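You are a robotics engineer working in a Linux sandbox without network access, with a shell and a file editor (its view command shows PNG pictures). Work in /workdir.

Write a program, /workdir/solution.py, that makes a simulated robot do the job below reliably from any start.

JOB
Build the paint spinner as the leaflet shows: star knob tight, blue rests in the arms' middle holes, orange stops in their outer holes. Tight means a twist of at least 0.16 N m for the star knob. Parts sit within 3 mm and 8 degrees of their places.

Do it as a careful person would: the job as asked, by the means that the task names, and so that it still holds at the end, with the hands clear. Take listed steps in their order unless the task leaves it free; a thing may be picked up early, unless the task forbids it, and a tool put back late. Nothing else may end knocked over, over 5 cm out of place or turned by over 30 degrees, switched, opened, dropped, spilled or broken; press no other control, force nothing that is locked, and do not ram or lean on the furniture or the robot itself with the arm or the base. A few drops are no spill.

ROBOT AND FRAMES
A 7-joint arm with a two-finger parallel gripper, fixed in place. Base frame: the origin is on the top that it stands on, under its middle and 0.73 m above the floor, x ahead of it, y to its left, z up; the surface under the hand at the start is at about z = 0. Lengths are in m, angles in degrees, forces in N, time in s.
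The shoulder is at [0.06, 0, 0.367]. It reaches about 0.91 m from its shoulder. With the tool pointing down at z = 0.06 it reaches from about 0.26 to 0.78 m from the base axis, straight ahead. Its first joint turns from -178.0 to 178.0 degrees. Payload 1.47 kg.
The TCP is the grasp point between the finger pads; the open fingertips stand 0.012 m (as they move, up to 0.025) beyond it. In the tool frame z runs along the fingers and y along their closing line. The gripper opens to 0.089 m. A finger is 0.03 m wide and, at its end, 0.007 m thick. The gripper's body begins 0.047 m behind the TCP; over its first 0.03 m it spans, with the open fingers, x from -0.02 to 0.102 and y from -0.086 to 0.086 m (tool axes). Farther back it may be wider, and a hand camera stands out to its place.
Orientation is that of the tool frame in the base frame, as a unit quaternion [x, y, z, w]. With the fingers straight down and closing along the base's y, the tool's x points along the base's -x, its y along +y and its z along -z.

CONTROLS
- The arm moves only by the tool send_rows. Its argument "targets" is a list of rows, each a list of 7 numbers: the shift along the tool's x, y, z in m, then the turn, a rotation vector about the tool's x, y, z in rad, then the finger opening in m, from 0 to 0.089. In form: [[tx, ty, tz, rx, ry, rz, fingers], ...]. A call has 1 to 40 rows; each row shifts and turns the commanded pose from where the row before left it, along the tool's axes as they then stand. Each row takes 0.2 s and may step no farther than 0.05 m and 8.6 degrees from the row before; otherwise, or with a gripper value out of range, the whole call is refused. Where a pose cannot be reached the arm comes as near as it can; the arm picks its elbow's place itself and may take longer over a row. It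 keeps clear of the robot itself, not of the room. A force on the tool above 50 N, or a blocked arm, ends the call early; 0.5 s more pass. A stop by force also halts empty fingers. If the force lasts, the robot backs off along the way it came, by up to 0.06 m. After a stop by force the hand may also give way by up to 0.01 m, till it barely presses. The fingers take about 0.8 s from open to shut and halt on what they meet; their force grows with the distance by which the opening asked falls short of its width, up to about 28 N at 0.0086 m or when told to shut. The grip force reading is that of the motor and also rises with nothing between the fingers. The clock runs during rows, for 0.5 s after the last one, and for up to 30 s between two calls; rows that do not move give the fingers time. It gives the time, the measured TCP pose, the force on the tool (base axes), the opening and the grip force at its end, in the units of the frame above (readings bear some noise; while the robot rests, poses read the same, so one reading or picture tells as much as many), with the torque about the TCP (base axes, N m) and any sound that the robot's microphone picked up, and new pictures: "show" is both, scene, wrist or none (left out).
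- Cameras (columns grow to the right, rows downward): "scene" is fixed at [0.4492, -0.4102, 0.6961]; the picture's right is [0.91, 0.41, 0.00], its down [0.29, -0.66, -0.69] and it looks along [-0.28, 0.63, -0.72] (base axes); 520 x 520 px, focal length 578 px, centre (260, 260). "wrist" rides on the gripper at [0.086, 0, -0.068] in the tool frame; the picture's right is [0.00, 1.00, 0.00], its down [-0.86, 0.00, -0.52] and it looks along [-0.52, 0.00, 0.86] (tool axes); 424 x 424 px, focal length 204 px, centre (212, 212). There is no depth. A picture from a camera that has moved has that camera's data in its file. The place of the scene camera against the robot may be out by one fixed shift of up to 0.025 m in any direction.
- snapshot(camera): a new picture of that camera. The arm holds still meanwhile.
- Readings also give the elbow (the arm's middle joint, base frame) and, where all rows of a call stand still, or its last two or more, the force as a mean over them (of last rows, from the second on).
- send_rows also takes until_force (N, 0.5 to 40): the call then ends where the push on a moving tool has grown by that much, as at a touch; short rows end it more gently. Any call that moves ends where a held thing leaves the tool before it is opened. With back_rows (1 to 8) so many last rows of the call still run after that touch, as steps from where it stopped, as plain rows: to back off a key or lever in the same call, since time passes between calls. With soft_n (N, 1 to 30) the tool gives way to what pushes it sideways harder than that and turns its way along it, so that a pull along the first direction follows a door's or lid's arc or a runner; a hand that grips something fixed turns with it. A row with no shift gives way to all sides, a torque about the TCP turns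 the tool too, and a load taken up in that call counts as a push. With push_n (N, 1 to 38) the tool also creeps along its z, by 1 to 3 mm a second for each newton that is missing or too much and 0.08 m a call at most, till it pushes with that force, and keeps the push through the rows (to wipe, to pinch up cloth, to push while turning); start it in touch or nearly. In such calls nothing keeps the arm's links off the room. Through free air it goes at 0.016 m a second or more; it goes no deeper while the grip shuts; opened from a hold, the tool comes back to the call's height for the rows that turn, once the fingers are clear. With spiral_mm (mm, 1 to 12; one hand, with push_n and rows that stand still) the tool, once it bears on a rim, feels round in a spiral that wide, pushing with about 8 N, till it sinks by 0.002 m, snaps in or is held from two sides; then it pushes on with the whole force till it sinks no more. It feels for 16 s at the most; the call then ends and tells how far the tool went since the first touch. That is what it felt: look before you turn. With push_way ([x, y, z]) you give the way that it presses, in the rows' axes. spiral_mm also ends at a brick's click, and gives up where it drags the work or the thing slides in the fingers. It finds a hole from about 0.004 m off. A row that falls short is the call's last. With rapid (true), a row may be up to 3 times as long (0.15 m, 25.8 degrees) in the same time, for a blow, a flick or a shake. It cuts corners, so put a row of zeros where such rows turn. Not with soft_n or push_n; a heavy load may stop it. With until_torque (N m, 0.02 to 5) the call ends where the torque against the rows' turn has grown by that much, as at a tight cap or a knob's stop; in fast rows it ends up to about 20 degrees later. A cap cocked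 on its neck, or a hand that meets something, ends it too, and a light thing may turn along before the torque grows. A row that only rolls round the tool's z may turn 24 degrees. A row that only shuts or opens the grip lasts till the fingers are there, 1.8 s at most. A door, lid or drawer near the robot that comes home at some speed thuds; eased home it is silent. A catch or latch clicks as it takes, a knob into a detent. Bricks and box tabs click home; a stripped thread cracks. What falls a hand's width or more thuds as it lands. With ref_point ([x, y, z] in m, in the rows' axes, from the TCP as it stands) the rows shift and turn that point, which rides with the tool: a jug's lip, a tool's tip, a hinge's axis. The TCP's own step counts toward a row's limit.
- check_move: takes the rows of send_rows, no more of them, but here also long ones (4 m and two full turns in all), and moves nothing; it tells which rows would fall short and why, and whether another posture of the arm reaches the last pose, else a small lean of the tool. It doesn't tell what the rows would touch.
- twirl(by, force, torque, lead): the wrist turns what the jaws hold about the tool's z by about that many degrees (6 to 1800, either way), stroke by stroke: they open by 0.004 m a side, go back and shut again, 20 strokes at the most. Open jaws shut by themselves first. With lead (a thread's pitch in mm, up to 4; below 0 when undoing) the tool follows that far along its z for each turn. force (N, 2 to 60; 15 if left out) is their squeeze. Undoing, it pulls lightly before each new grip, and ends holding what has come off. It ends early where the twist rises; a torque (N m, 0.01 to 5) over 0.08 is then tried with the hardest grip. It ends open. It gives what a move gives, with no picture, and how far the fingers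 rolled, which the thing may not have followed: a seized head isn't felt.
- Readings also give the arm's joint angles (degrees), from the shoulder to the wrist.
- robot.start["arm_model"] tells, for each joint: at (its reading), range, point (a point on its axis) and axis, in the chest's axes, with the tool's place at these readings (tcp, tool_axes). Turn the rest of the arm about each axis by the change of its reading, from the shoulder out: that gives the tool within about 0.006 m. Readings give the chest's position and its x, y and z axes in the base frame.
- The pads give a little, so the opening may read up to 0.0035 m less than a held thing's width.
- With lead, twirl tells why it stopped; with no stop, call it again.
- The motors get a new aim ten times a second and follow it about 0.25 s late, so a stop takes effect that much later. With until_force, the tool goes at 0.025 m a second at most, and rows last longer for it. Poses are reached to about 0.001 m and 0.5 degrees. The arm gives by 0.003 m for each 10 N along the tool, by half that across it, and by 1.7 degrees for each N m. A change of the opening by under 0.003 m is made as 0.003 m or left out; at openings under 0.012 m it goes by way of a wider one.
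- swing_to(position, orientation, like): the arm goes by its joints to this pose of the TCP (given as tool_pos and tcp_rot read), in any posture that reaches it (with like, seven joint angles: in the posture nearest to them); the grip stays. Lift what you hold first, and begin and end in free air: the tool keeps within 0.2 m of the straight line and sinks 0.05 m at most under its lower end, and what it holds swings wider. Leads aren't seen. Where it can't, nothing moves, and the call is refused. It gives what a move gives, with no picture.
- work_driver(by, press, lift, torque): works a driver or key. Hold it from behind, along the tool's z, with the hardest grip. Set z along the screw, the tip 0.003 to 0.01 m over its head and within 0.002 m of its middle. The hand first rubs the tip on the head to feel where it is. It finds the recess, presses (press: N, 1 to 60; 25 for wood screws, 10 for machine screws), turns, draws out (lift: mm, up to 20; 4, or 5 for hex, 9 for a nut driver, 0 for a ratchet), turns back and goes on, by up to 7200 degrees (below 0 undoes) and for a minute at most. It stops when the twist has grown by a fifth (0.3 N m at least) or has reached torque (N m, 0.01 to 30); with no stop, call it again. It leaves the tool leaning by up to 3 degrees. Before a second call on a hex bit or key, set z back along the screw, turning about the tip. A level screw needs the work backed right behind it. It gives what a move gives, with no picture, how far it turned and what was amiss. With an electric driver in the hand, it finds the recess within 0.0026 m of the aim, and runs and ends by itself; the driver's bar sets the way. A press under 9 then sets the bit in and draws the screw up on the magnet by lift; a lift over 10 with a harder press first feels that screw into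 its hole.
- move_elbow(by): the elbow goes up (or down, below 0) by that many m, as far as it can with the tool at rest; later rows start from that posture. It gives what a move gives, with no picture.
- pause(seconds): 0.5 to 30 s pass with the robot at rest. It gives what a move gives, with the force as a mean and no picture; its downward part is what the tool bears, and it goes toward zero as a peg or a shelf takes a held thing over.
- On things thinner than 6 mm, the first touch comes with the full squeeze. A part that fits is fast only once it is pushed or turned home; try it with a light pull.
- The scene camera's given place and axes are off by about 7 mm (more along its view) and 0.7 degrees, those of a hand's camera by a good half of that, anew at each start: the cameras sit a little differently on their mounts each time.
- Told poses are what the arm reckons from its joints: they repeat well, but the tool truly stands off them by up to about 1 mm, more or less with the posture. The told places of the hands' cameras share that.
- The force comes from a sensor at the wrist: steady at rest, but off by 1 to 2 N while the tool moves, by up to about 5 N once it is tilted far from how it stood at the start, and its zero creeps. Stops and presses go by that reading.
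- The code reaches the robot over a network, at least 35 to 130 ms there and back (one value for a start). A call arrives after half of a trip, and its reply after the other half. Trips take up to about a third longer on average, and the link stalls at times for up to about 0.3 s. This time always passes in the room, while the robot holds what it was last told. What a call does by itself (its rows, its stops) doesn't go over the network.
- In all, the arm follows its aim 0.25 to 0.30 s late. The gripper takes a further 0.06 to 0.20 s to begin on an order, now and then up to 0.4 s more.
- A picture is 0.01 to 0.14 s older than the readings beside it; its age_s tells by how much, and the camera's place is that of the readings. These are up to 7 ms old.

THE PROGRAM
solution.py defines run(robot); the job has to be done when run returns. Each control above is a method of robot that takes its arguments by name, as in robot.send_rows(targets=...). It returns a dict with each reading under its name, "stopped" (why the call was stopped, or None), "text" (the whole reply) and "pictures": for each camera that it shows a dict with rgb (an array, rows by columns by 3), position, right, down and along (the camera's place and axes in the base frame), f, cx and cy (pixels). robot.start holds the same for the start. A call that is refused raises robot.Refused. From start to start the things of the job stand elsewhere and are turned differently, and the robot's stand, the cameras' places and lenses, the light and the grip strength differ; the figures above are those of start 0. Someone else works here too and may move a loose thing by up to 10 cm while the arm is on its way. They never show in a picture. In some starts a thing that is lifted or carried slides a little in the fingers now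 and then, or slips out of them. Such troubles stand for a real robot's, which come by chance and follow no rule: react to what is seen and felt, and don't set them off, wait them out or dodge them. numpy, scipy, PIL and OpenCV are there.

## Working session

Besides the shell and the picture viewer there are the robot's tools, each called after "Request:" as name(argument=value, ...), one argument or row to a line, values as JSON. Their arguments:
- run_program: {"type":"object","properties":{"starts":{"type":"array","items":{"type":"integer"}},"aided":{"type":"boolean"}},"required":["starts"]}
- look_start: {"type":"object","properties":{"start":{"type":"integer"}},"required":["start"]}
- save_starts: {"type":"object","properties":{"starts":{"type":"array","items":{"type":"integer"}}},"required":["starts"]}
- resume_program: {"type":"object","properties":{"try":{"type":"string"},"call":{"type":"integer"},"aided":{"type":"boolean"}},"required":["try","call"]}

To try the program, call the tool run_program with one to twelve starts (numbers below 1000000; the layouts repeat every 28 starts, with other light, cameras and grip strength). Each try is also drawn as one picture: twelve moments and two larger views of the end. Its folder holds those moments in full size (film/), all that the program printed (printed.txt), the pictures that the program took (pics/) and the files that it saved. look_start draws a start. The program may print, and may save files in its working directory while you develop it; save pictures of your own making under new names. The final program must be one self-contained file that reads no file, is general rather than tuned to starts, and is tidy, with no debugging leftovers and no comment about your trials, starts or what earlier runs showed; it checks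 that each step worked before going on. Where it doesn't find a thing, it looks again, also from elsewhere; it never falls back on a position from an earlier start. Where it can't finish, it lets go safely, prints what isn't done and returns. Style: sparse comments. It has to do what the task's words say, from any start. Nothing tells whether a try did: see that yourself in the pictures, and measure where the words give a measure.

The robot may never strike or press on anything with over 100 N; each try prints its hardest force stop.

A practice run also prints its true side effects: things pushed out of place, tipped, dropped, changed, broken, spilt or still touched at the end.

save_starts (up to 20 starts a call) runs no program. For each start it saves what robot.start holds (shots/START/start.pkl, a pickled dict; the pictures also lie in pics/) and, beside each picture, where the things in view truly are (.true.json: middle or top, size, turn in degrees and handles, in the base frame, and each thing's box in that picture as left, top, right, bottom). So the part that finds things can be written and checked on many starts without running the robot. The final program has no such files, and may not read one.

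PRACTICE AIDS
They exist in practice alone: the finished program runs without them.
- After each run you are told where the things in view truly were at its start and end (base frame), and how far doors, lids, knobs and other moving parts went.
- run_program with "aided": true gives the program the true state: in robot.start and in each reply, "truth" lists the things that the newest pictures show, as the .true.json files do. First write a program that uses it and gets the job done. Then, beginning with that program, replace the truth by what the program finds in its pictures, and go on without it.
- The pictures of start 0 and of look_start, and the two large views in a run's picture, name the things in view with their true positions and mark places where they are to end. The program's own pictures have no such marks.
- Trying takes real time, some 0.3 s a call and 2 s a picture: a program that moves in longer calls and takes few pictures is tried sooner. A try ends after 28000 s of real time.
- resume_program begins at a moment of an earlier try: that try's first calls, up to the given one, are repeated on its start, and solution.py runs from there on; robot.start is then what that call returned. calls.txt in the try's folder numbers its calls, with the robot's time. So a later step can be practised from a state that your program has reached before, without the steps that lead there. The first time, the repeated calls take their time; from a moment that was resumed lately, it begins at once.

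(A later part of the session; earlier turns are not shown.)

View /workdir/pics/all0.png

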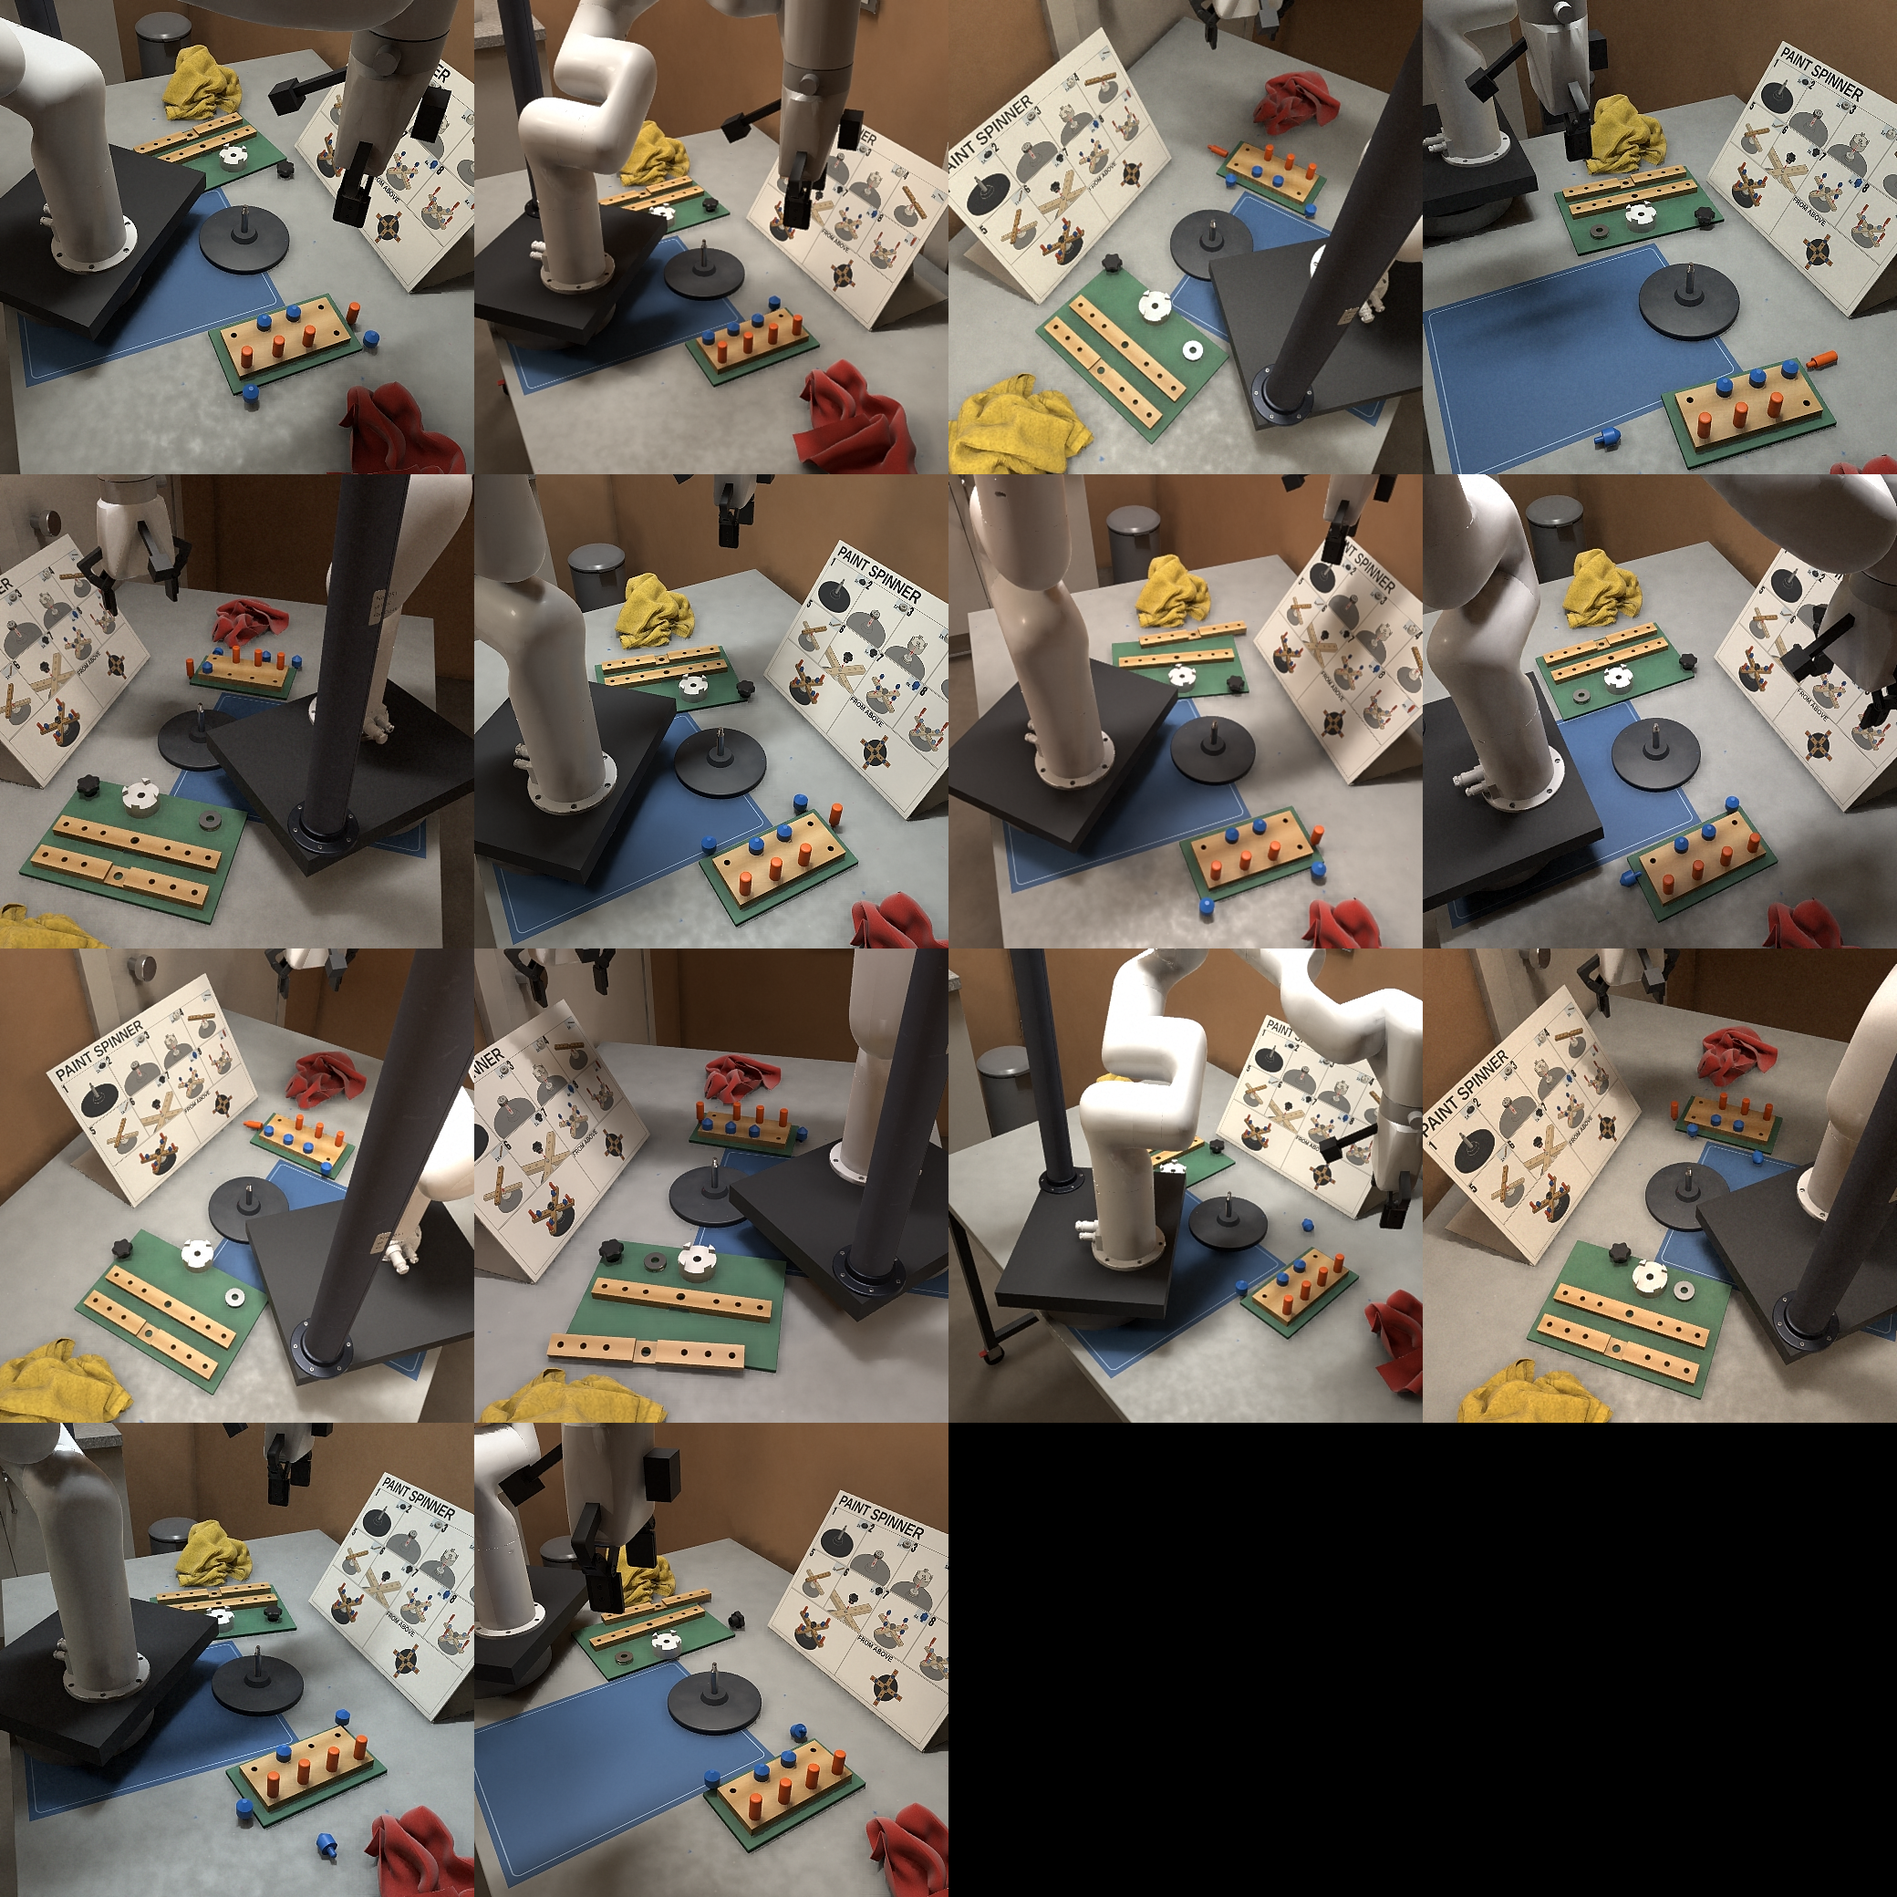

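```bash
cd /workdir; python3 -c "
from PIL import Image
import pickle,json
im=Image.open('pics/all1.png').resize((1400,1400),Image.LANCZOS); im.save('pics/all1s.png')
for s in range(28):
    d=pickle.load(open(f'shots/{s}/start.pkl','rb'))
    print(s,d['tool_pos'],d['tcp_rot'],d['joint angles'],d['chest position'],d['pictures']['scene']['position'],d['pictures']['scene']['f'],d['pictures']['wrist']['f'])
d=pickle.load(open(f'shots/3/start.pkl','rb'))
Image.fromarray(d['pictures']['scene']['rgb']).crop((300,30,520,350)).resize((880,1280),Image.LANCZOS).save('pics/leaf3.png')
"
```

```text
0 [0.4191, 0.0346, 0.3192] [0.0, 1.0, 0.0, 0.0] [79.9, -48.9, -59.9, 135.5, -41.7, 78.3, -138.3] [-0.0, -0.0001, 0.367] [ 0.4492 -0.4102  0.6961] 577.5 203.9
1 [0.4557, -0.0826, 0.3718] [0.001, 1.0, 0.001, 0.001] [-97.3, -47.5, 63.2, 121.1, 41.4, 86.3, 132.8] [-0.0002, 0.0001, 0.3669] [ 0.5642 -0.7896  0.8051] 714.3 203.9
2 [0.3985, 0.1054, 0.3373] [0.001, 1.0, -0.001, 0.0] [73.8, -35.6, -47.5, 136.1, -26.9, 71.8, -138.6] [-0.0001, -0.0001, 0.3671] [-0.2937  0.3538  0.8583] 574.4 203.9
3 [0.1466, -0.343, 0.2985] [-0.001, 1.0, 0.0, 0.0] [-81.1, -20.7, 4.9, 142.4, 2.0, 58.3, 102.4] [0.0001, -0.0, 0.3671] [-0.0202 -0.9905  0.6858] 627.1 203.9
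4 [0.2864, 0.2439, 0.2707] [0.0, 1.0, 0.0, 0.0] [43.6, -22.9, 3.4, 149.1, 1.6, 53.8, -134.3] [-0.0001, -0.0, 0.3669] [-0.4241  0.4785  0.6331] 572.7 203.9
5 [0.1846, 0.4186, 0.3228] [0.0, 1.0, 0.0, 0.0] [67.0, -5.9, 6.2, 124.2, 0.7, 61.7, -107.2] [0.0, 0.0002, 0.3672] [ 0.4057 -0.432   0.6867] 595.1 203.9
6 [0.3339, 0.4114, 0.3423] [0.0, 1.0, 0.001, 0.0] [50.9, 4.1, 5.6, 109.5, -0.4, 66.3, -123.3] [0.0001, -0.0, 0.367] [ 0.4361 -0.3812  0.7621] 558.9 203.9
7 [0.4503, -0.1926, 0.2958] [0.0, 1.0, 0.0, 0.0] [-32.1, -4.5, 5.7, 127.3, 0.5, 57.2, 153.3] [0.0001, 0.0001, 0.367] [ 0.0365 -0.4969  0.7757] 577.4 203.9
8 [0.4541, 0.0131, 0.3292] [0.0, 1.0, 0.0, 0.0] [78.9, -40.0, -63.8, 129.1, -36.8, 74.8, -147.2] [-0.0001, -0.0001, 0.367] [-0.3209  0.364   0.8076] 539.6 203.9
9 [0.4343, 0.3102, 0.3264] [0.0, 1.0, 0.0, 0.0] [29.7, 3.3, 10.2, 113.2, -0.7, 63.6, -139.8] [-0.0001, -0.0002, 0.3669] [-0.4034  0.6047  0.6283] 596.8 203.9
10 [0.4603, -0.048, 0.2742] [-0.001, 1.0, 0.0, 0.0] [-94.8, -51.7, 74.2, 131.5, 51.2, 75.5, 133.2] [0.0, -0.0, 0.3669] [ 0.2507 -0.8117  0.8849] 714.3 203.9
11 [0.4429, 0.1942, 0.2931] [0.0, 1.0, 0.0, 0.0] [33.6, -5.5, -6.6, 128.8, -0.7, 56.7, -152.5] [-0.0002, 0.0, 0.367] [-0.3086  0.4673  0.7849] 566.3 203.9
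12 [0.2306, 0.2913, 0.3185] [0.001, 1.0, 0.0, 0.0] [52.3, -25.6, 6.7, 142.8, 3.2, 62.6, -123.1] [0.0001, -0.0, 0.3673] [ 0.4986 -0.4981  0.5894] 592.8 203.9
13 [0.4016, -0.2706, 0.3528] [0.0, 1.0, 0.0, 0.0] [-15.4, -7.9, -21.8, 120.7, -3.2, 66.7, 144.2] [0.0001, 0.0, 0.3669] [ 0.5953 -0.7058  0.5991] 580.9 203.9
14 [0.4707, 0.0637, 0.3111] [0.0, 1.0, 0.0, 0.001] [93.5, -41.0, -71.4, 126.9, -40.5, 73.3, -138.7] [0.0, -0.0, 0.367] [-0.2896  0.3538  0.8492] 490.8 203.9
15 [0.4143, 0.3368, 0.3369] [0.0, 1.0, 0.0, 0.0] [36.4, 3.3, 7.3, 111.4, -0.5, 65.3, -136.1] [0.0001, 0.0, 0.3671] [ 0.4575 -0.4581  0.6033] 543.4 203.9
16 [0.1867, 0.4051, 0.2977] [0.001, 1.0, 0.0, 0.0] [66.0, -6.7, 6.5, 129.3, 0.9, 57.4, -108.0] [-0.0001, 0.0002, 0.3669] [0.8733 0.0961 0.7964] 522.1 203.9
17 [0.468, -0.0164, 0.3499] [-0.001, 1.0, -0.001, -0.001] [79.5, -40.9, -65.4, 123.8, -37.4, 79.0, -150.9] [-0.0002, 0.0001, 0.3671] [-0.3238  0.3289  0.8589] 582.4 203.9
18 [0.4346, 0.0253, 0.3162] [0.0, 1.0, 0.0, 0.0] [76.7, -41.8, -61.1, 134.1, -37.5, 73.3, -144.3] [0.0001, -0.0002, 0.3669] [-0.3294  0.3118  0.8732] 602.5 203.9
19 [0.181, 0.3085, 0.3163] [0.0, 1.0, 0.0, 0.0] [61.8, -26.7, 6.2, 144.0, 3.1, 62.6, -114.2] [0.0, 0.0, 0.367] [-0.492   0.4556  0.6213] 605.8 203.9
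20 [0.1813, -0.3418, 0.3582] [-0.001, 1.0, 0.0, 0.0] [-75.1, -22.0, 4.0, 133.4, 1.7, 68.5, 108.0] [-0.0001, -0.0001, 0.367] [-0.0999 -0.7526  0.8536] 534.0 203.9
21 [0.4903, 0.21, 0.353] [-0.001, 1.0, -0.001, 0.001] [11.9, 0.9, 14.3, 111.6, -0.3, 67.5, -153.8] [-0.0001, -0.0001, 0.3671] [ 0.6159 -0.889   1.2669] 714.3 203.9
22 [0.4551, 0.2797, 0.298] [0.0, 1.0, 0.0, 0.0] [18.8, 4.5, 16.9, 116.7, -1.6, 58.9, -143.5] [-0.0001, -0.0, 0.367] [ 0.4653 -0.3446  0.7909] 580.2 203.9
23 [0.4619, -0.0178, 0.272] [0.001, 1.0, 0.0, 0.0] [80.0, -39.5, -73.8, 133.2, -41.7, 66.5, -149.7] [-0.0, -0.0002, 0.3671] [-0.3675  0.3868  0.795 ] 591.0 203.9
24 [0.4623, 0.0117, 0.2696] [0.0, 1.0, 0.001, 0.0] [82.6, -36.1, -73.6, 133.8, -38.9, 64.0, -147.8] [0.0, -0.0001, 0.3671] [-0.4105  0.4     0.7039] 585.6 203.9
25 [0.4517, -0.0995, 0.3551] [-0.001, 1.0, 0.0, 0.0] [-101.4, -50.3, 64.9, 122.9, 44.3, 85.9, 128.2] [0.0, -0.0, 0.3669] [ 0.2604 -0.5601  0.6433] 518.5 203.9
26 [0.3957, 0.3255, 0.2662] [0.001, 1.0, 0.0, 0.0] [38.0, 3.6, 6.2, 123.2, -0.4, 53.2, -135.5] [-0.0, -0.0, 0.3669] [ 0.2927 -0.6325  1.0474] 714.3 203.9
27 [0.4318, -0.1665, 0.3071] [0.0, 1.0, 0.0, 0.0] [-44.2, -11.1, 19.1, 131.6, 4.2, 59.0, 152.4] [-0.0001, -0.0, 0.367] [-0.2714  0.3943  0.8431] 530.8 203.9
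```

View /workdir/pics/all1s.png

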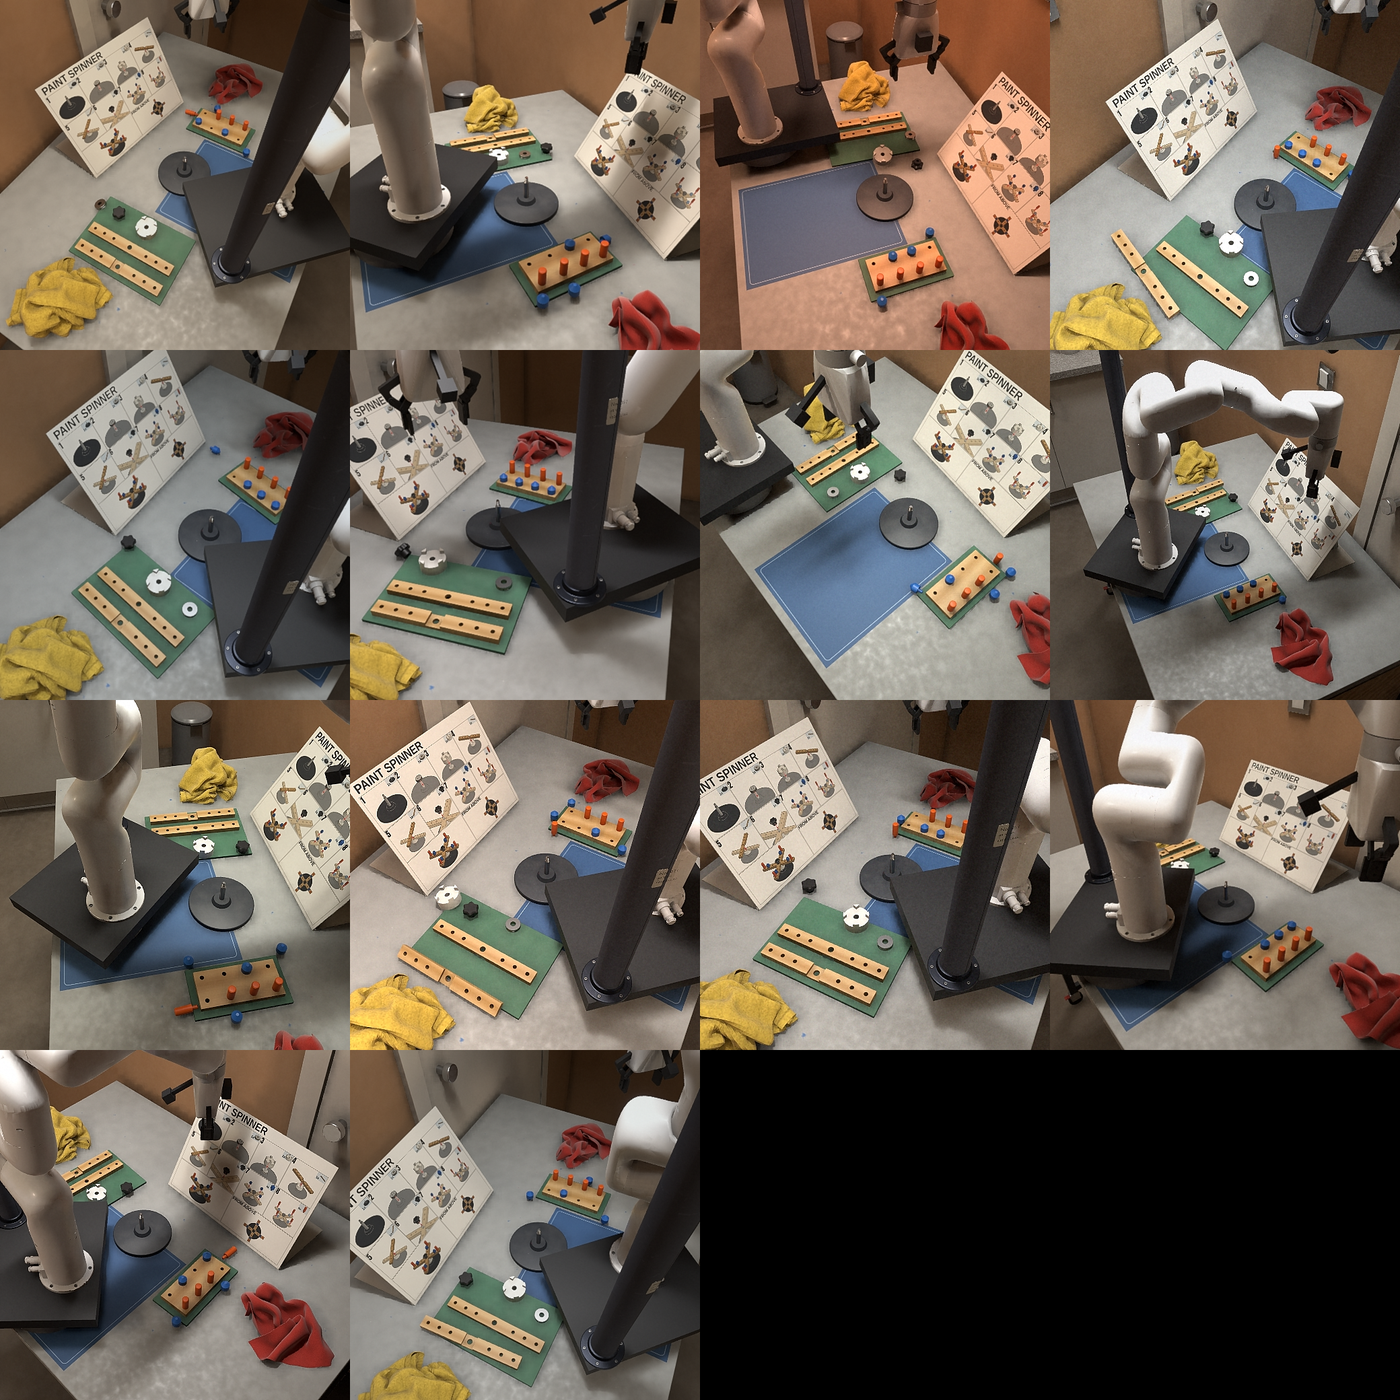

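```bash
mkdir -p /workdir/dev; cd /workdir; cat > dev/xlib.py <<'EOF'
import numpy as np, pickle
from scipy.spatial.transform import Rotation as Rot
from PIL import Image
def down(yaw):
    c,s=np.cos(np.radians(yaw)),np.sin(np.radians(yaw))
    return np.array([[-c,-s,0],[-s,c,0],[0,0,-1.]])
def rotv(v): return Rot.from_rotvec(np.radians(np.array(v,float))).as_matrix()
class X:
    def __init__(s,robot):
        s.r=robot; s.last=robot.start; s.w=min(0.089,robot.start['width']); s.n=0
        s.p=np.array(s.last['tool_pos']); s.R=Rot.from_quat(s.last['tcp_rot']).as_matrix()
    def sync(s):
        s.p=np.array(s.last['tool_pos']); s.R=Rot.from_quat(s.last['tcp_rot']).as_matrix()
    def rows(s,p,R,w,step=0.045,ang=8):
        p=np.array(p,float)
        rv=Rot.from_matrix(s.R.T@R).as_rotvec()
        n=int(max(1,np.ceil(np.linalg.norm(p-s.p)/step),np.ceil(np.degrees(np.linalg.norm(rv))/ang)))
        out=[];Rc=s.R.copy();d=(p-s.p)/n
        for i in range(n):
            out.append([*map(float,Rc.T@d),*map(float,rv/n),w]); Rc=Rc@Rot.from_rotvec(rv/n).as_matrix()
        return out
    def go(s,p=None,R=None,w=None,step=0.045,ang=8,log=True,**k):
        p=s.p if p is None else np.array(p,float); R=s.R if R is None else R
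        if w is not None: s.w=w
        rows=s.rows(p,R,s.w,step,ang)
        for i in range(0,len(rows),40):
            s.last=s.r.send_rows(targets=rows[i:i+40],**k)
            if s.last['stopped']: break
        s.p,s.R=p.copy(),R.copy()
        if log: s.log('go %s'%np.round(p,4))
        if s.last['stopped']: s.sync()
        return s.last
    def log(s,t=''):
        l=s.last
        e=np.degrees(Rot.from_matrix(s.R.T@Rot.from_quat(l['tcp_rot']).as_matrix()).as_rotvec())
        print(t,'t',l['time_s'],'pos',l['tool_pos'],'rerr',np.round(e,2),'F',l['contact_force'],'T',l['ft_torque'],'w',l['width'],l['grip_force'],'q',l['joint angles'],'|',l['stopped'])
    def snap(s,name,cam='wrist'):
        r=s.r.snapshot(camera=cam); pic=r['pictures'][cam]
        pickle.dump({'pic':pic,'truth':r.get('truth'),'pos':r.get('tool_pos'),'rot':r.get('tcp_rot')},open(name+'.pkl','wb'))
        return r
EOF
cat > dev/e1.py <<'EOF'
def run(robot):
    x=X(robot)
    print(robot.start.get('truth'))
    x.go([0.36,0,0.32],down(0))
    x.snap('a0')
    R=down(0)@rotv([0,0,0])
    R=rotv([0,-30,0])@down(0)
    n=np.array([-0.89,0,0.455]); up=np.array([0.455,0,0.89]); c=np.array([0.58,-0.008,0.133])
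    k=0
    for u in (0.075,-0.01):
        for y in (0.12,0,-0.12):
            cam=c+up*u+np.array([0,y,0])+n*0.175
            p=cam-R@np.array([0.086,0,-0.068])
            x.go(p,R); x.snap('l%d'%k); k+=1
    x.go([0.36,0,0.32],down(0))
    x.go([0.32,0.02,0.14],down(0)); x.snap('foot')
    x.go([0.32,0.2,0.14],down(0))
    x.go([0.31,0.205,0.07],down(0)); r=x.snap('hub'); print(r['text'])
    x.go([0.25,0.205,0.07],down(0)); x.snap('bearing')
    x.go([0.44,0.195,0.07],down(0)); x.snap('knob')
    x.go([0.32,0.30,0.07],down(0)); x.snap('arms')
    x.go([0.32,0.2,0.2],down(0))
    x.go([0.32,-0.19,0.2],down(0))
    x.go([0.30,-0.19,0.1],down(0)); x.snap('pegs')
EOF
cat dev/xlib.py dev/e1.py > solution.py
```

```text
(no output)
```

Request:
run_program(
  starts=[7],
  aided=true,
)

```text
start 7: the program ran to its end; ended at 31 s after 30 calls; force stops 1, the hardest at 50 N; side effects: sp foot is still touched; picture: runs/004_start7/film.png
truly, at the start (base frame, m): spinner foot middle [0.29, 0.02, 0.043], turned -90.0 degrees; thrust bearing middle [0.215, 0.202, 0.013], turned -90.0 degrees; spinner hub middle [0.295, 0.205, 0.024], turned -90.0 degrees; spinner arm middle [0.305, 0.328, 0.015], turned 0.0 degrees; spinner arm middle [0.305, 0.272, 0.015], turned 0.0 degrees; blue canvas rest middle [0.156, -0.177, 0.011], turned 70.0 degrees; blue canvas rest middle [0.244, -0.17, 0.027], turned -89.0 degrees; blue canvas rest middle [0.292, -0.169, 0.027], turned -89.0 degrees; blue canvas rest middle [0.351, -0.14, 0.025], turned 48.0 degrees; orange canvas stop middle [0.197, -0.221, 0.034], turned -89.0 degrees; orange canvas stop middle [0.245, -0.22, 0.034], turned -89.0 degrees; orange canvas stop middle [0.293, -0.219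, 0.034], turned -89.0 degrees; orange canvas stop middle [0.341, -0.218, 0.034], turned -89.0 degrees; star knob middle [0.443, 0.193, 0.02], turned -111.0 degrees; spinner leaflet middle [0.609, -0.008, 0.133], turned -89.0 degrees; peg board middle [0.268, -0.195, 0.011], turned -89.0 degrees
truly, at the end (base frame, m): spinner foot middle [0.29, 0.02, 0.043], turned -90.0 degrees; thrust bearing middle [0.215, 0.202, 0.013], turned -90.0 degrees; spinner hub middle [0.295, 0.205, 0.024], turned -90.0 degrees; spinner arm middle [0.305, 0.328, 0.015], turned 0.0 degrees; spinner arm middle [0.305, 0.272, 0.015], turned 0.0 degrees; blue canvas rest middle [0.156, -0.177, 0.011], turned 70.0 degrees; blue canvas rest middle [0.244, -0.17, 0.027], turned -89.0 degrees; blue canvas rest middle [0.292, -0.169, 0.027], turned -89.0 degrees; blue canvas rest middle [0.351, -0.14, 0.025], turned 48.0 degrees; orange canvas stop middle [0.197, -0.221, 0.034], turned -89.0 degrees; orange canvas stop middle [0.245, -0.22, 0.034], turned -89.0 degrees; orange canvas stop middle [0.293, -0.219, 0.034], turned -89.0 degrees; orange canvas stop middle [0.341, -0.218, 0.034], turned -89.0 degrees; star knob middle [0.443, 0.193, 0.02], turned -111.0 degrees; spinner parts board middle [0.305, 0.26, 0.004], turned -90.0 degrees; peg board middle [0.268, -0.195, 0.011], turned -89.0 degrees
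8.4, 148.2, 28.3, -5.2, 176.6] | None
go [ 0.5282 -0.008   0.1878] t 12.0 pos [0.5277, -0.0091, 0.188] rerr [-0.08 -0.02  0.14] F [-0.6, -1.0, -0.6] T [0.11, -0.1, 0.04] w 0.0889 0.1 q [-10.8, 6.4, 17.8, 150.0, 40.9, -7.9, 144.5] | None
go [ 0.5282 -0.128   0.1878] t 13.3 pos [0.5278, -0.1279, 0.1882] rerr [-0.25 -0.02 -0.05] F [-1.1, -0.8, -0.2] T [0.11, -0.15, 0.02] w 0.0889 0.1 q [-59.8, 11.4, 49.4, 144.8, 46.9, -2.5, 119.3] | None
go [0.36 0.   0.32] t 16.0 pos [0.3597, -0.0006, 0.3201] rerr [ 0.23 -0.23  0.11] F [-0.1, -0.1, -0.3] T [0.02, -0.01, 0.0] w 0.0889 0.0 q [-27.7, -37.5, 24.0, 148.2, 15.4, 67.3, 166.0] | None
go [0.32 0.02 0.14] t 17.6 pos [0.3196, 0.0199, 0.1403] rerr [0.23 0.11 0.11] F [0.2, -0.1, -0.2] T [0.02, 0.03, -0.01] w 0.0889 0.1 q [-24.9, -19.1, 36.3, 170.1, 24.2, 27.8, 168.2] | None
go [0.32 0.2  0.14] t 19.3 pos [0.3194, 0.1655, 0.1397] rerr [0.34 0.   0.11] F [0.1, -0.2, -0.2] T [0.05, 0.02, 0.0] w 0.0889 0.0 q [-41.0, -29.8, 82.8, 158.1, 51.8, 38.5, 175.8] | None
go [0.31  0.205 0.07 ] t 20.4 pos [0.3096, 0.1709, 0.0697] rerr [-0.11  0.    0.11] F [0.2, 0.1, 0.0] T [0.01, 0.03, 0.0] w 0.0889 0.0 q [-65.7, -33.4, 115.4, 155.0, 74.6, 31.1, 161.8] | None
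taken
go [0.25  0.205 0.07 ] t 22.0 pos [0.2493, 0.1702, 0.0705] rerr [-0.23 -0.11  0.11] F [0.0, -0.2, -0.3] T [0.04, 0.01, 0.0] w 0.0889 0.1 q [-65.4, -15.0, 124.6, 165.4, 65.3, 13.6, 175.6] | None
go [0.44  0.195 0.07 ] t 23.8 pos [0.4398, 0.1598, 0.0692] rerr [-0.11  0.11  0.  ] F [-0.2, -0.1, -0.1] T [0.01, -0.05, 0.0] w 0.0889 0.1 q [-97.4, -39.9, 126.0, 135.1, 62.1, 36.1, 159.2] | None
go [0.32 0.3  0.07] t 26.1 pos [0.3258, 0.26, 0.07] rerr [-0.23  0.    0.11] F [0.0, 0.2, -0.3] T [-0.02, 0.0, -0.01] w 0.0889 0.0 q [-65.3, -41.4, 118.6, 142.3, 70.5, 38.1, 175.1] | None
go [0.32 0.2  0.2 ] t 27.2 pos [0.3257, 0.2569, 0.0741] rerr [-0.11  0.    0.  ] F [0.1, 0.0, 0.1] T [0.0, 0.02, 0.0] w 0.0889 0.0 q [-64.4, -40.7, 117.4, 143.0, 69.8, 38.2, 175.2] | None
go [ 0.32 -0.19  0.2 ] t 29.8 pos [0.3254, 0.0389, 0.0738] rerr [-0.11  0.    0.  ] F [0.1, 0.2, 0.1] T [-0.03, 0.01, 0.0] w 0.0889 0.1 q [-81.5, -32.8, 108.7, 161.2, 78.5, 31.7, 134.1] | None
go [ 0.3  -0.19  0.1 ] t 30.9 pos [0.3186, 0.039, 0.0393] rerr [0.11 0.11 0.  ] F [-0.5, 0.7, 2.0] T [-0.08, 0.03, -0.04] w 0.0889 0.1 q [-91.4, -38.7, 122.2, 158.3, 91.9, 31.9, 125.2] | stopped in row 3: the force on the tool passed its limit at 50 N (the readings are from after the stop); the commanded pose is now the measured one
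```

```bash
cd /workdir; ls runs/004_start7 runs/004_start7/pics; cut -c1-260 runs/004_start7/printed.txt | sed -n 2,12p; python3 -c "
from PIL import Image
import pickle
W=Image.new('RGB',(424*3,424*2))
for k in range(6):
    d=pickle.load(open(f'runs/004_start7/l{k}.pkl','rb'))
    W.paste(Image.fromarray(d['pic']['rgb']),(k%3*424,k//3*424))
W=W.resize((1908,1272),Image.LANCZOS)
W.save('pics/leaf.png')
"
```

```text
runs/004_start7:
a0.pkl
arms.pkl
bearing.pkl
calls.txt
film
film.png
foot.pkl
hub.pkl
knob.pkl
l0.pkl
l1.pkl
l2.pkl
l3.pkl
l4.pkl
l5.pkl
pegs.pkl
pics
printed.txt
solution.py

runs/004_start7/pics:
000_scene.json
000_scene.png
000_wrist.json
000_wrist.png
002_wrist.json
002_wrist.png
004_wrist.json
004_wrist.png
007_wrist.json
007_wrist.png
009_wrist.json
009_wrist.png
012_wrist.json
012_wrist.png
014_wrist.json
014_wrist.png
016_wrist.json
016_wrist.png
020_wrist.json
020_wrist.png
023_wrist.json
023_wrist.png
026_wrist.json
026_wrist.png
028_wrist.json
028_wrist.png
030_wrist.json
030_wrist.png
035_wrist.json
035_wrist.png
go [0.36 0.   0.32] t 1.8 pos [0.3595, -0.0003, 0.3194] rerr [0.11 0.   0.  ] F [0.0, -0.3, -0.4] T [0.04, 0.0, 0.0] w 0.0889 0.0 q [-20.2, -35.7, 17.7, 148.5, 11.0, 66.3, 169.8] | None
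go [0.5669 0.112  0.2635] t 3.7 pos [0.5665, 0.1122, 0.2637] rerr [-0.05  0.45  0.25] F [-0.9, -0.4, -0.5] T [0.07, -0.16, 0.02] w 0.0889 0.0 q [-79.3, -16.2, 95.9, 138.6, 28.1, 12.9, 175.2] | None
go [ 0.5669 -0.008   0.2635] t 5.1 pos [0.5661, -0.0086, 0.2633] rerr [-0.05  0.2   0.25] F [-0.4, -0.6, -0.9] T [0.08, -0.11, 0.01] w 0.0889 0.0 q [-83.6, -9.7, 86.2, 141.1, 37.1, 11.9, 150.8] | None
go [ 0.5669 -0.128   0.2635] t 6.5 pos [0.5663, -0.1278, 0.2629] rerr [-0.19  0.2   0.17] F [-1.2, -0.2, -0.6] T [0.05, -0.19, 0.0] w 0.0889 0.1 q [-91.6, 6.6, 76.8, 138.9, 10.0, 11.1, 154.2] | None
go [0.5282 0.112  0.1878] t 10.2 pos [0.5281, 0.1118, 0.188] rerr [ 0.06 -0.13  0.22] F [-1.0, -0.5, -0.8] T [0.08, -0.18, 0.02] w 0.0889 0.1 q [70.4, 13.2, -48.4, 148.2, 28.3, -5.2, 176.6] | None
go [ 0.5282 -0.008   0.1878] t 12.0 pos [0.5277, -0.0091, 0.188] rerr [-0.08 -0.02  0.14] F [-0.6, -1.0, -0.6] T [0.11, -0.1, 0.04] w 0.0889 0.1 q [-10.8, 6.4, 17.8, 150.0, 40.9, -7.9, 144.5] | None
go [ 0.5282 -0.128   0.1878] t 13.3 pos [0.5278, -0.1279, 0.1882] rerr [-0.25 -0.02 -0.05] F [-1.1, -0.8, -0.2] T [0.11, -0.15, 0.02] w 0.0889 0.1 q [-59.8, 11.4, 49.4, 144.8, 46.9, -2.5, 119.3] | None
go [0.36 0.   0.32] t 16.0 pos [0.3597, -0.0006, 0.3201] rerr [ 0.23 -0.23  0.11] F [-0.1, -0.1, -0.3] T [0.02, -0.01, 0.0] w 0.0889 0.0 q [-27.7, -37.5, 24.0, 148.2, 15.4, 67.3, 166.0] | None
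go [0.32 0.02 0.14] t 17.6 pos [0.3196, 0.0199, 0.1403] rerr [0.23 0.11 0.11] F [0.2, -0.1, -0.2] T [0.02, 0.03, -0.01] w 0.0889 0.1 q [-24.9, -19.1, 36.3, 170.1, 24.2, 27.8, 168.2] | None
go [0.32 0.2  0.14] t 19.3 pos [0.3194, 0.1655, 0.1397] rerr [0.34 0.   0.11] F [0.1, -0.2, -0.2] T [0.05, 0.02, 0.0] w 0.0889 0.0 q [-41.0, -29.8, 82.8, 158.1, 51.8, 38.5, 175.8] | None
go [0.31  0.205 0.07 ] t 20.4 pos [0.3096, 0.1709, 0.0697] rerr [-0.11  0.    0.11] F [0.2, 0.1, 0.0] T [0.01, 0.03, 0.0] w 0.0889 0.0 q [-65.7, -33.4, 115.4, 155.0, 74.6, 31.1, 161.8] | None
```

View /workdir/pics/leaf.png

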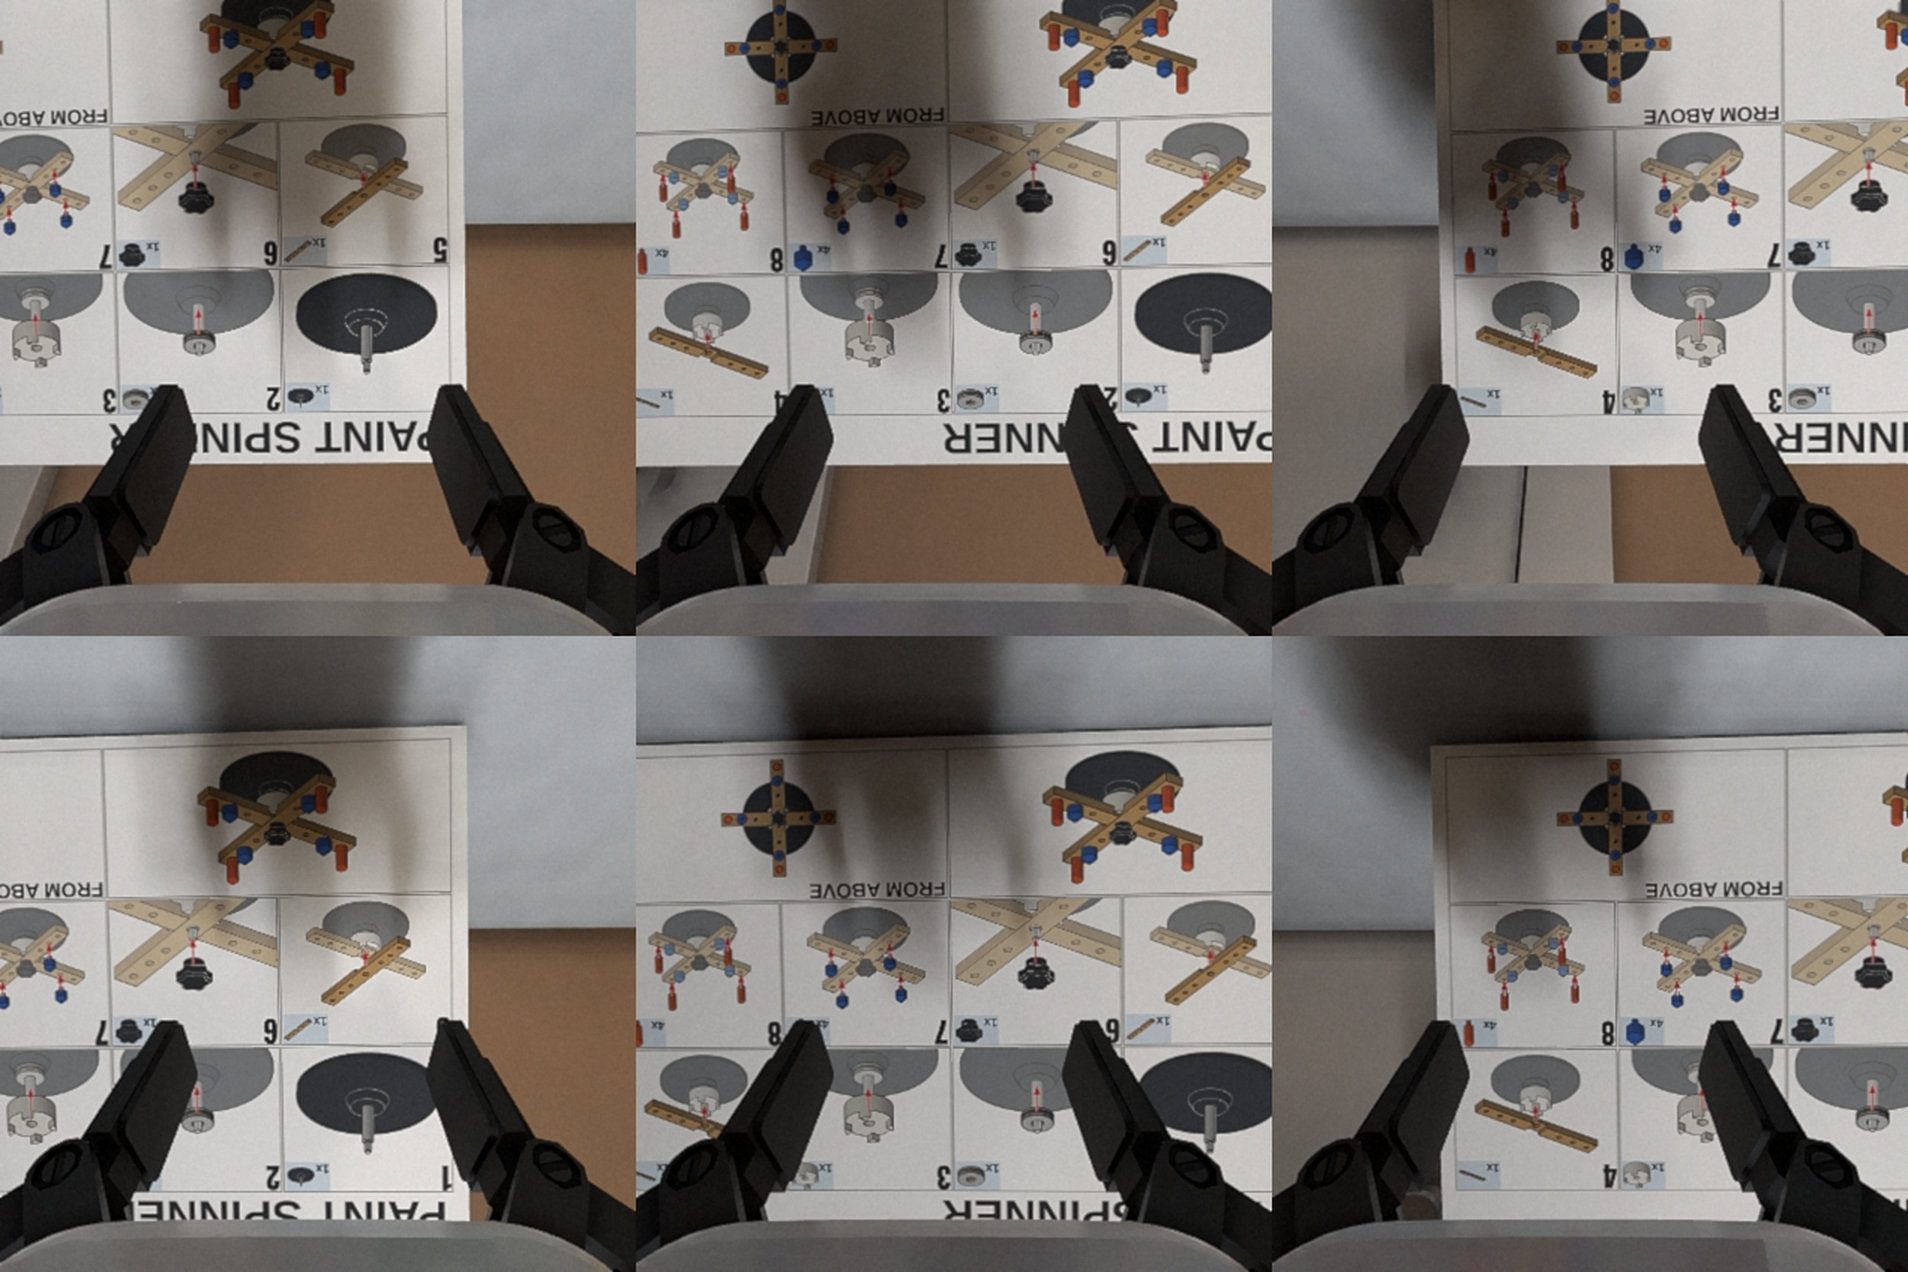

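```bash
cd /workdir; python3 -c "
from PIL import Image
import pickle
W=Image.new('RGB',(424*3,424*2))
for k,n in enumerate(['a0','foot','hub','bearing','knob','arms']):
    d=pickle.load(open(f'runs/004_start7/{n}.pkl','rb'))
    W.paste(Image.fromarray(d['pic']['rgb']),(k%3*424,k//3*424))
W=W.resize((1908,1272),Image.LANCZOS)
W.save('pics/parts.png')
print(d['truth'])
"
```

```text
[{'name': 'spinner foot', 'centre': [0.29, 0.02, 0.043], 'size': [0.16, 0.16, 0.086], 'yaw': -90.0, 'tilt': 0, 'foot_top_z': [0.0, 0.086]}, {'name': 'thrust bearing', 'centre': [0.215, 0.202, 0.013], 'size': [0.034, 0.034, 0.01], 'yaw': -90.0, 'tilt': 0, 'foot_top_z': [0.008, 0.018]}, {'name': 'spinner hub', 'centre': [0.295, 0.205, 0.024], 'size': [0.055, 0.055, 0.031], 'yaw': -90.0, 'tilt': 0, 'foot_top_z': [0.008, 0.039]}, {'name': 'spinner arm', 'centre': [0.305, 0.328, 0.015], 'size': [0.25, 0.028, 0.014], 'yaw': 0.0, 'tilt': 0, 'foot_top_z': [0.008, 0.022]}, {'name': 'spinner arm', 'centre': [0.305, 0.272, 0.015], 'size': [0.25, 0.028, 0.014], 'yaw': 0.0, 'tilt': 180, 'foot_top_z': [0.008, 0.022]}, {'name': 'blue canvas rest', 'centre': [0.156, -0.177, 0.011], 'size': [0.022, 0.022, 0.034], 'yaw': 70.0, 'tilt': 94, 'foot_top_z': [-0.002, 0.025]}, {'name': 'blue canvas rest', 'centre': [0.244, -0.17, 0.027], 'size': [0.022, 0.022, 0.034], 'yaw': -89.0, 'tilt': 0, 'foot_top_z': [0.01, 0.044]}, {'name': 'blue canvas rest', 'centre': [0.292, -0.169, 0.027], 'size': [0.022, 0.022, 0.034], 'yaw': -89.0, 'tilt': 0, 'foot_top_z': [0.01, 0.044]}, {'name': 'blue canvas rest', 'centre': [0.351, -0.14, 0.025], 'size': [0.022, 0.022, 0.034], 'yaw': 48.0, 'tilt': 0, 'foot_top_z': [0.008, 0.042]}, {'name': 'orange canvas stop', 'centre': [0.197, -0.221, 0.034], 'size': [0.016, 0.016, 0.048], 'yaw':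 -89.0, 'tilt': 0, 'foot_top_z': [0.01, 0.058]}, {'name': 'orange canvas stop', 'centre': [0.245, -0.22, 0.034], 'size': [0.016, 0.016, 0.048], 'yaw': -89.0, 'tilt': 0, 'foot_top_z': [0.01, 0.058]}, {'name': 'orange canvas stop', 'centre': [0.293, -0.219, 0.034], 'size': [0.016, 0.016, 0.048], 'yaw': -89.0, 'tilt': 0, 'foot_top_z': [0.01, 0.058]}, {'name': 'orange canvas stop', 'centre': [0.341, -0.218, 0.034], 'size': [0.016, 0.016, 0.048], 'yaw': -89.0, 'tilt': 0, 'foot_top_z': [0.01, 0.058]}, {'name': 'star knob', 'centre': [0.443, 0.193, 0.02], 'size': [0.035, 0.035, 0.024], 'yaw': -111.0, 'tilt': 0, 'foot_top_z': [0.008, 0.033]}, {'name': 'spinner parts board', 'centre': [0.305, 0.26, 0.004], 'size': [0.19, 0.28, 0.008], 'yaw': -90.0, 'tilt': 0, 'foot_top_z': [0.0, 0.008]}, {'name': 'yellow t-shirt', 'centre': [0.368, 0.494, 0.031], 'corners': [[0.264, 0.423, 0.002], [0.417, 0.401, 0.001], [0.444, 0.593, 0.018], [0.346, 0.583, 0.074]], 'top_z': 0.101, 'own_corners': [[0.357, 0.526, 0.009], [0.35, 0.5, 0.001], [0.282, 0.436, 0.001], [0.468, 0.522, 0.002]], 'lies_open': 0.21, 'neck': [0.385, 0.451, 0.002]}]
```

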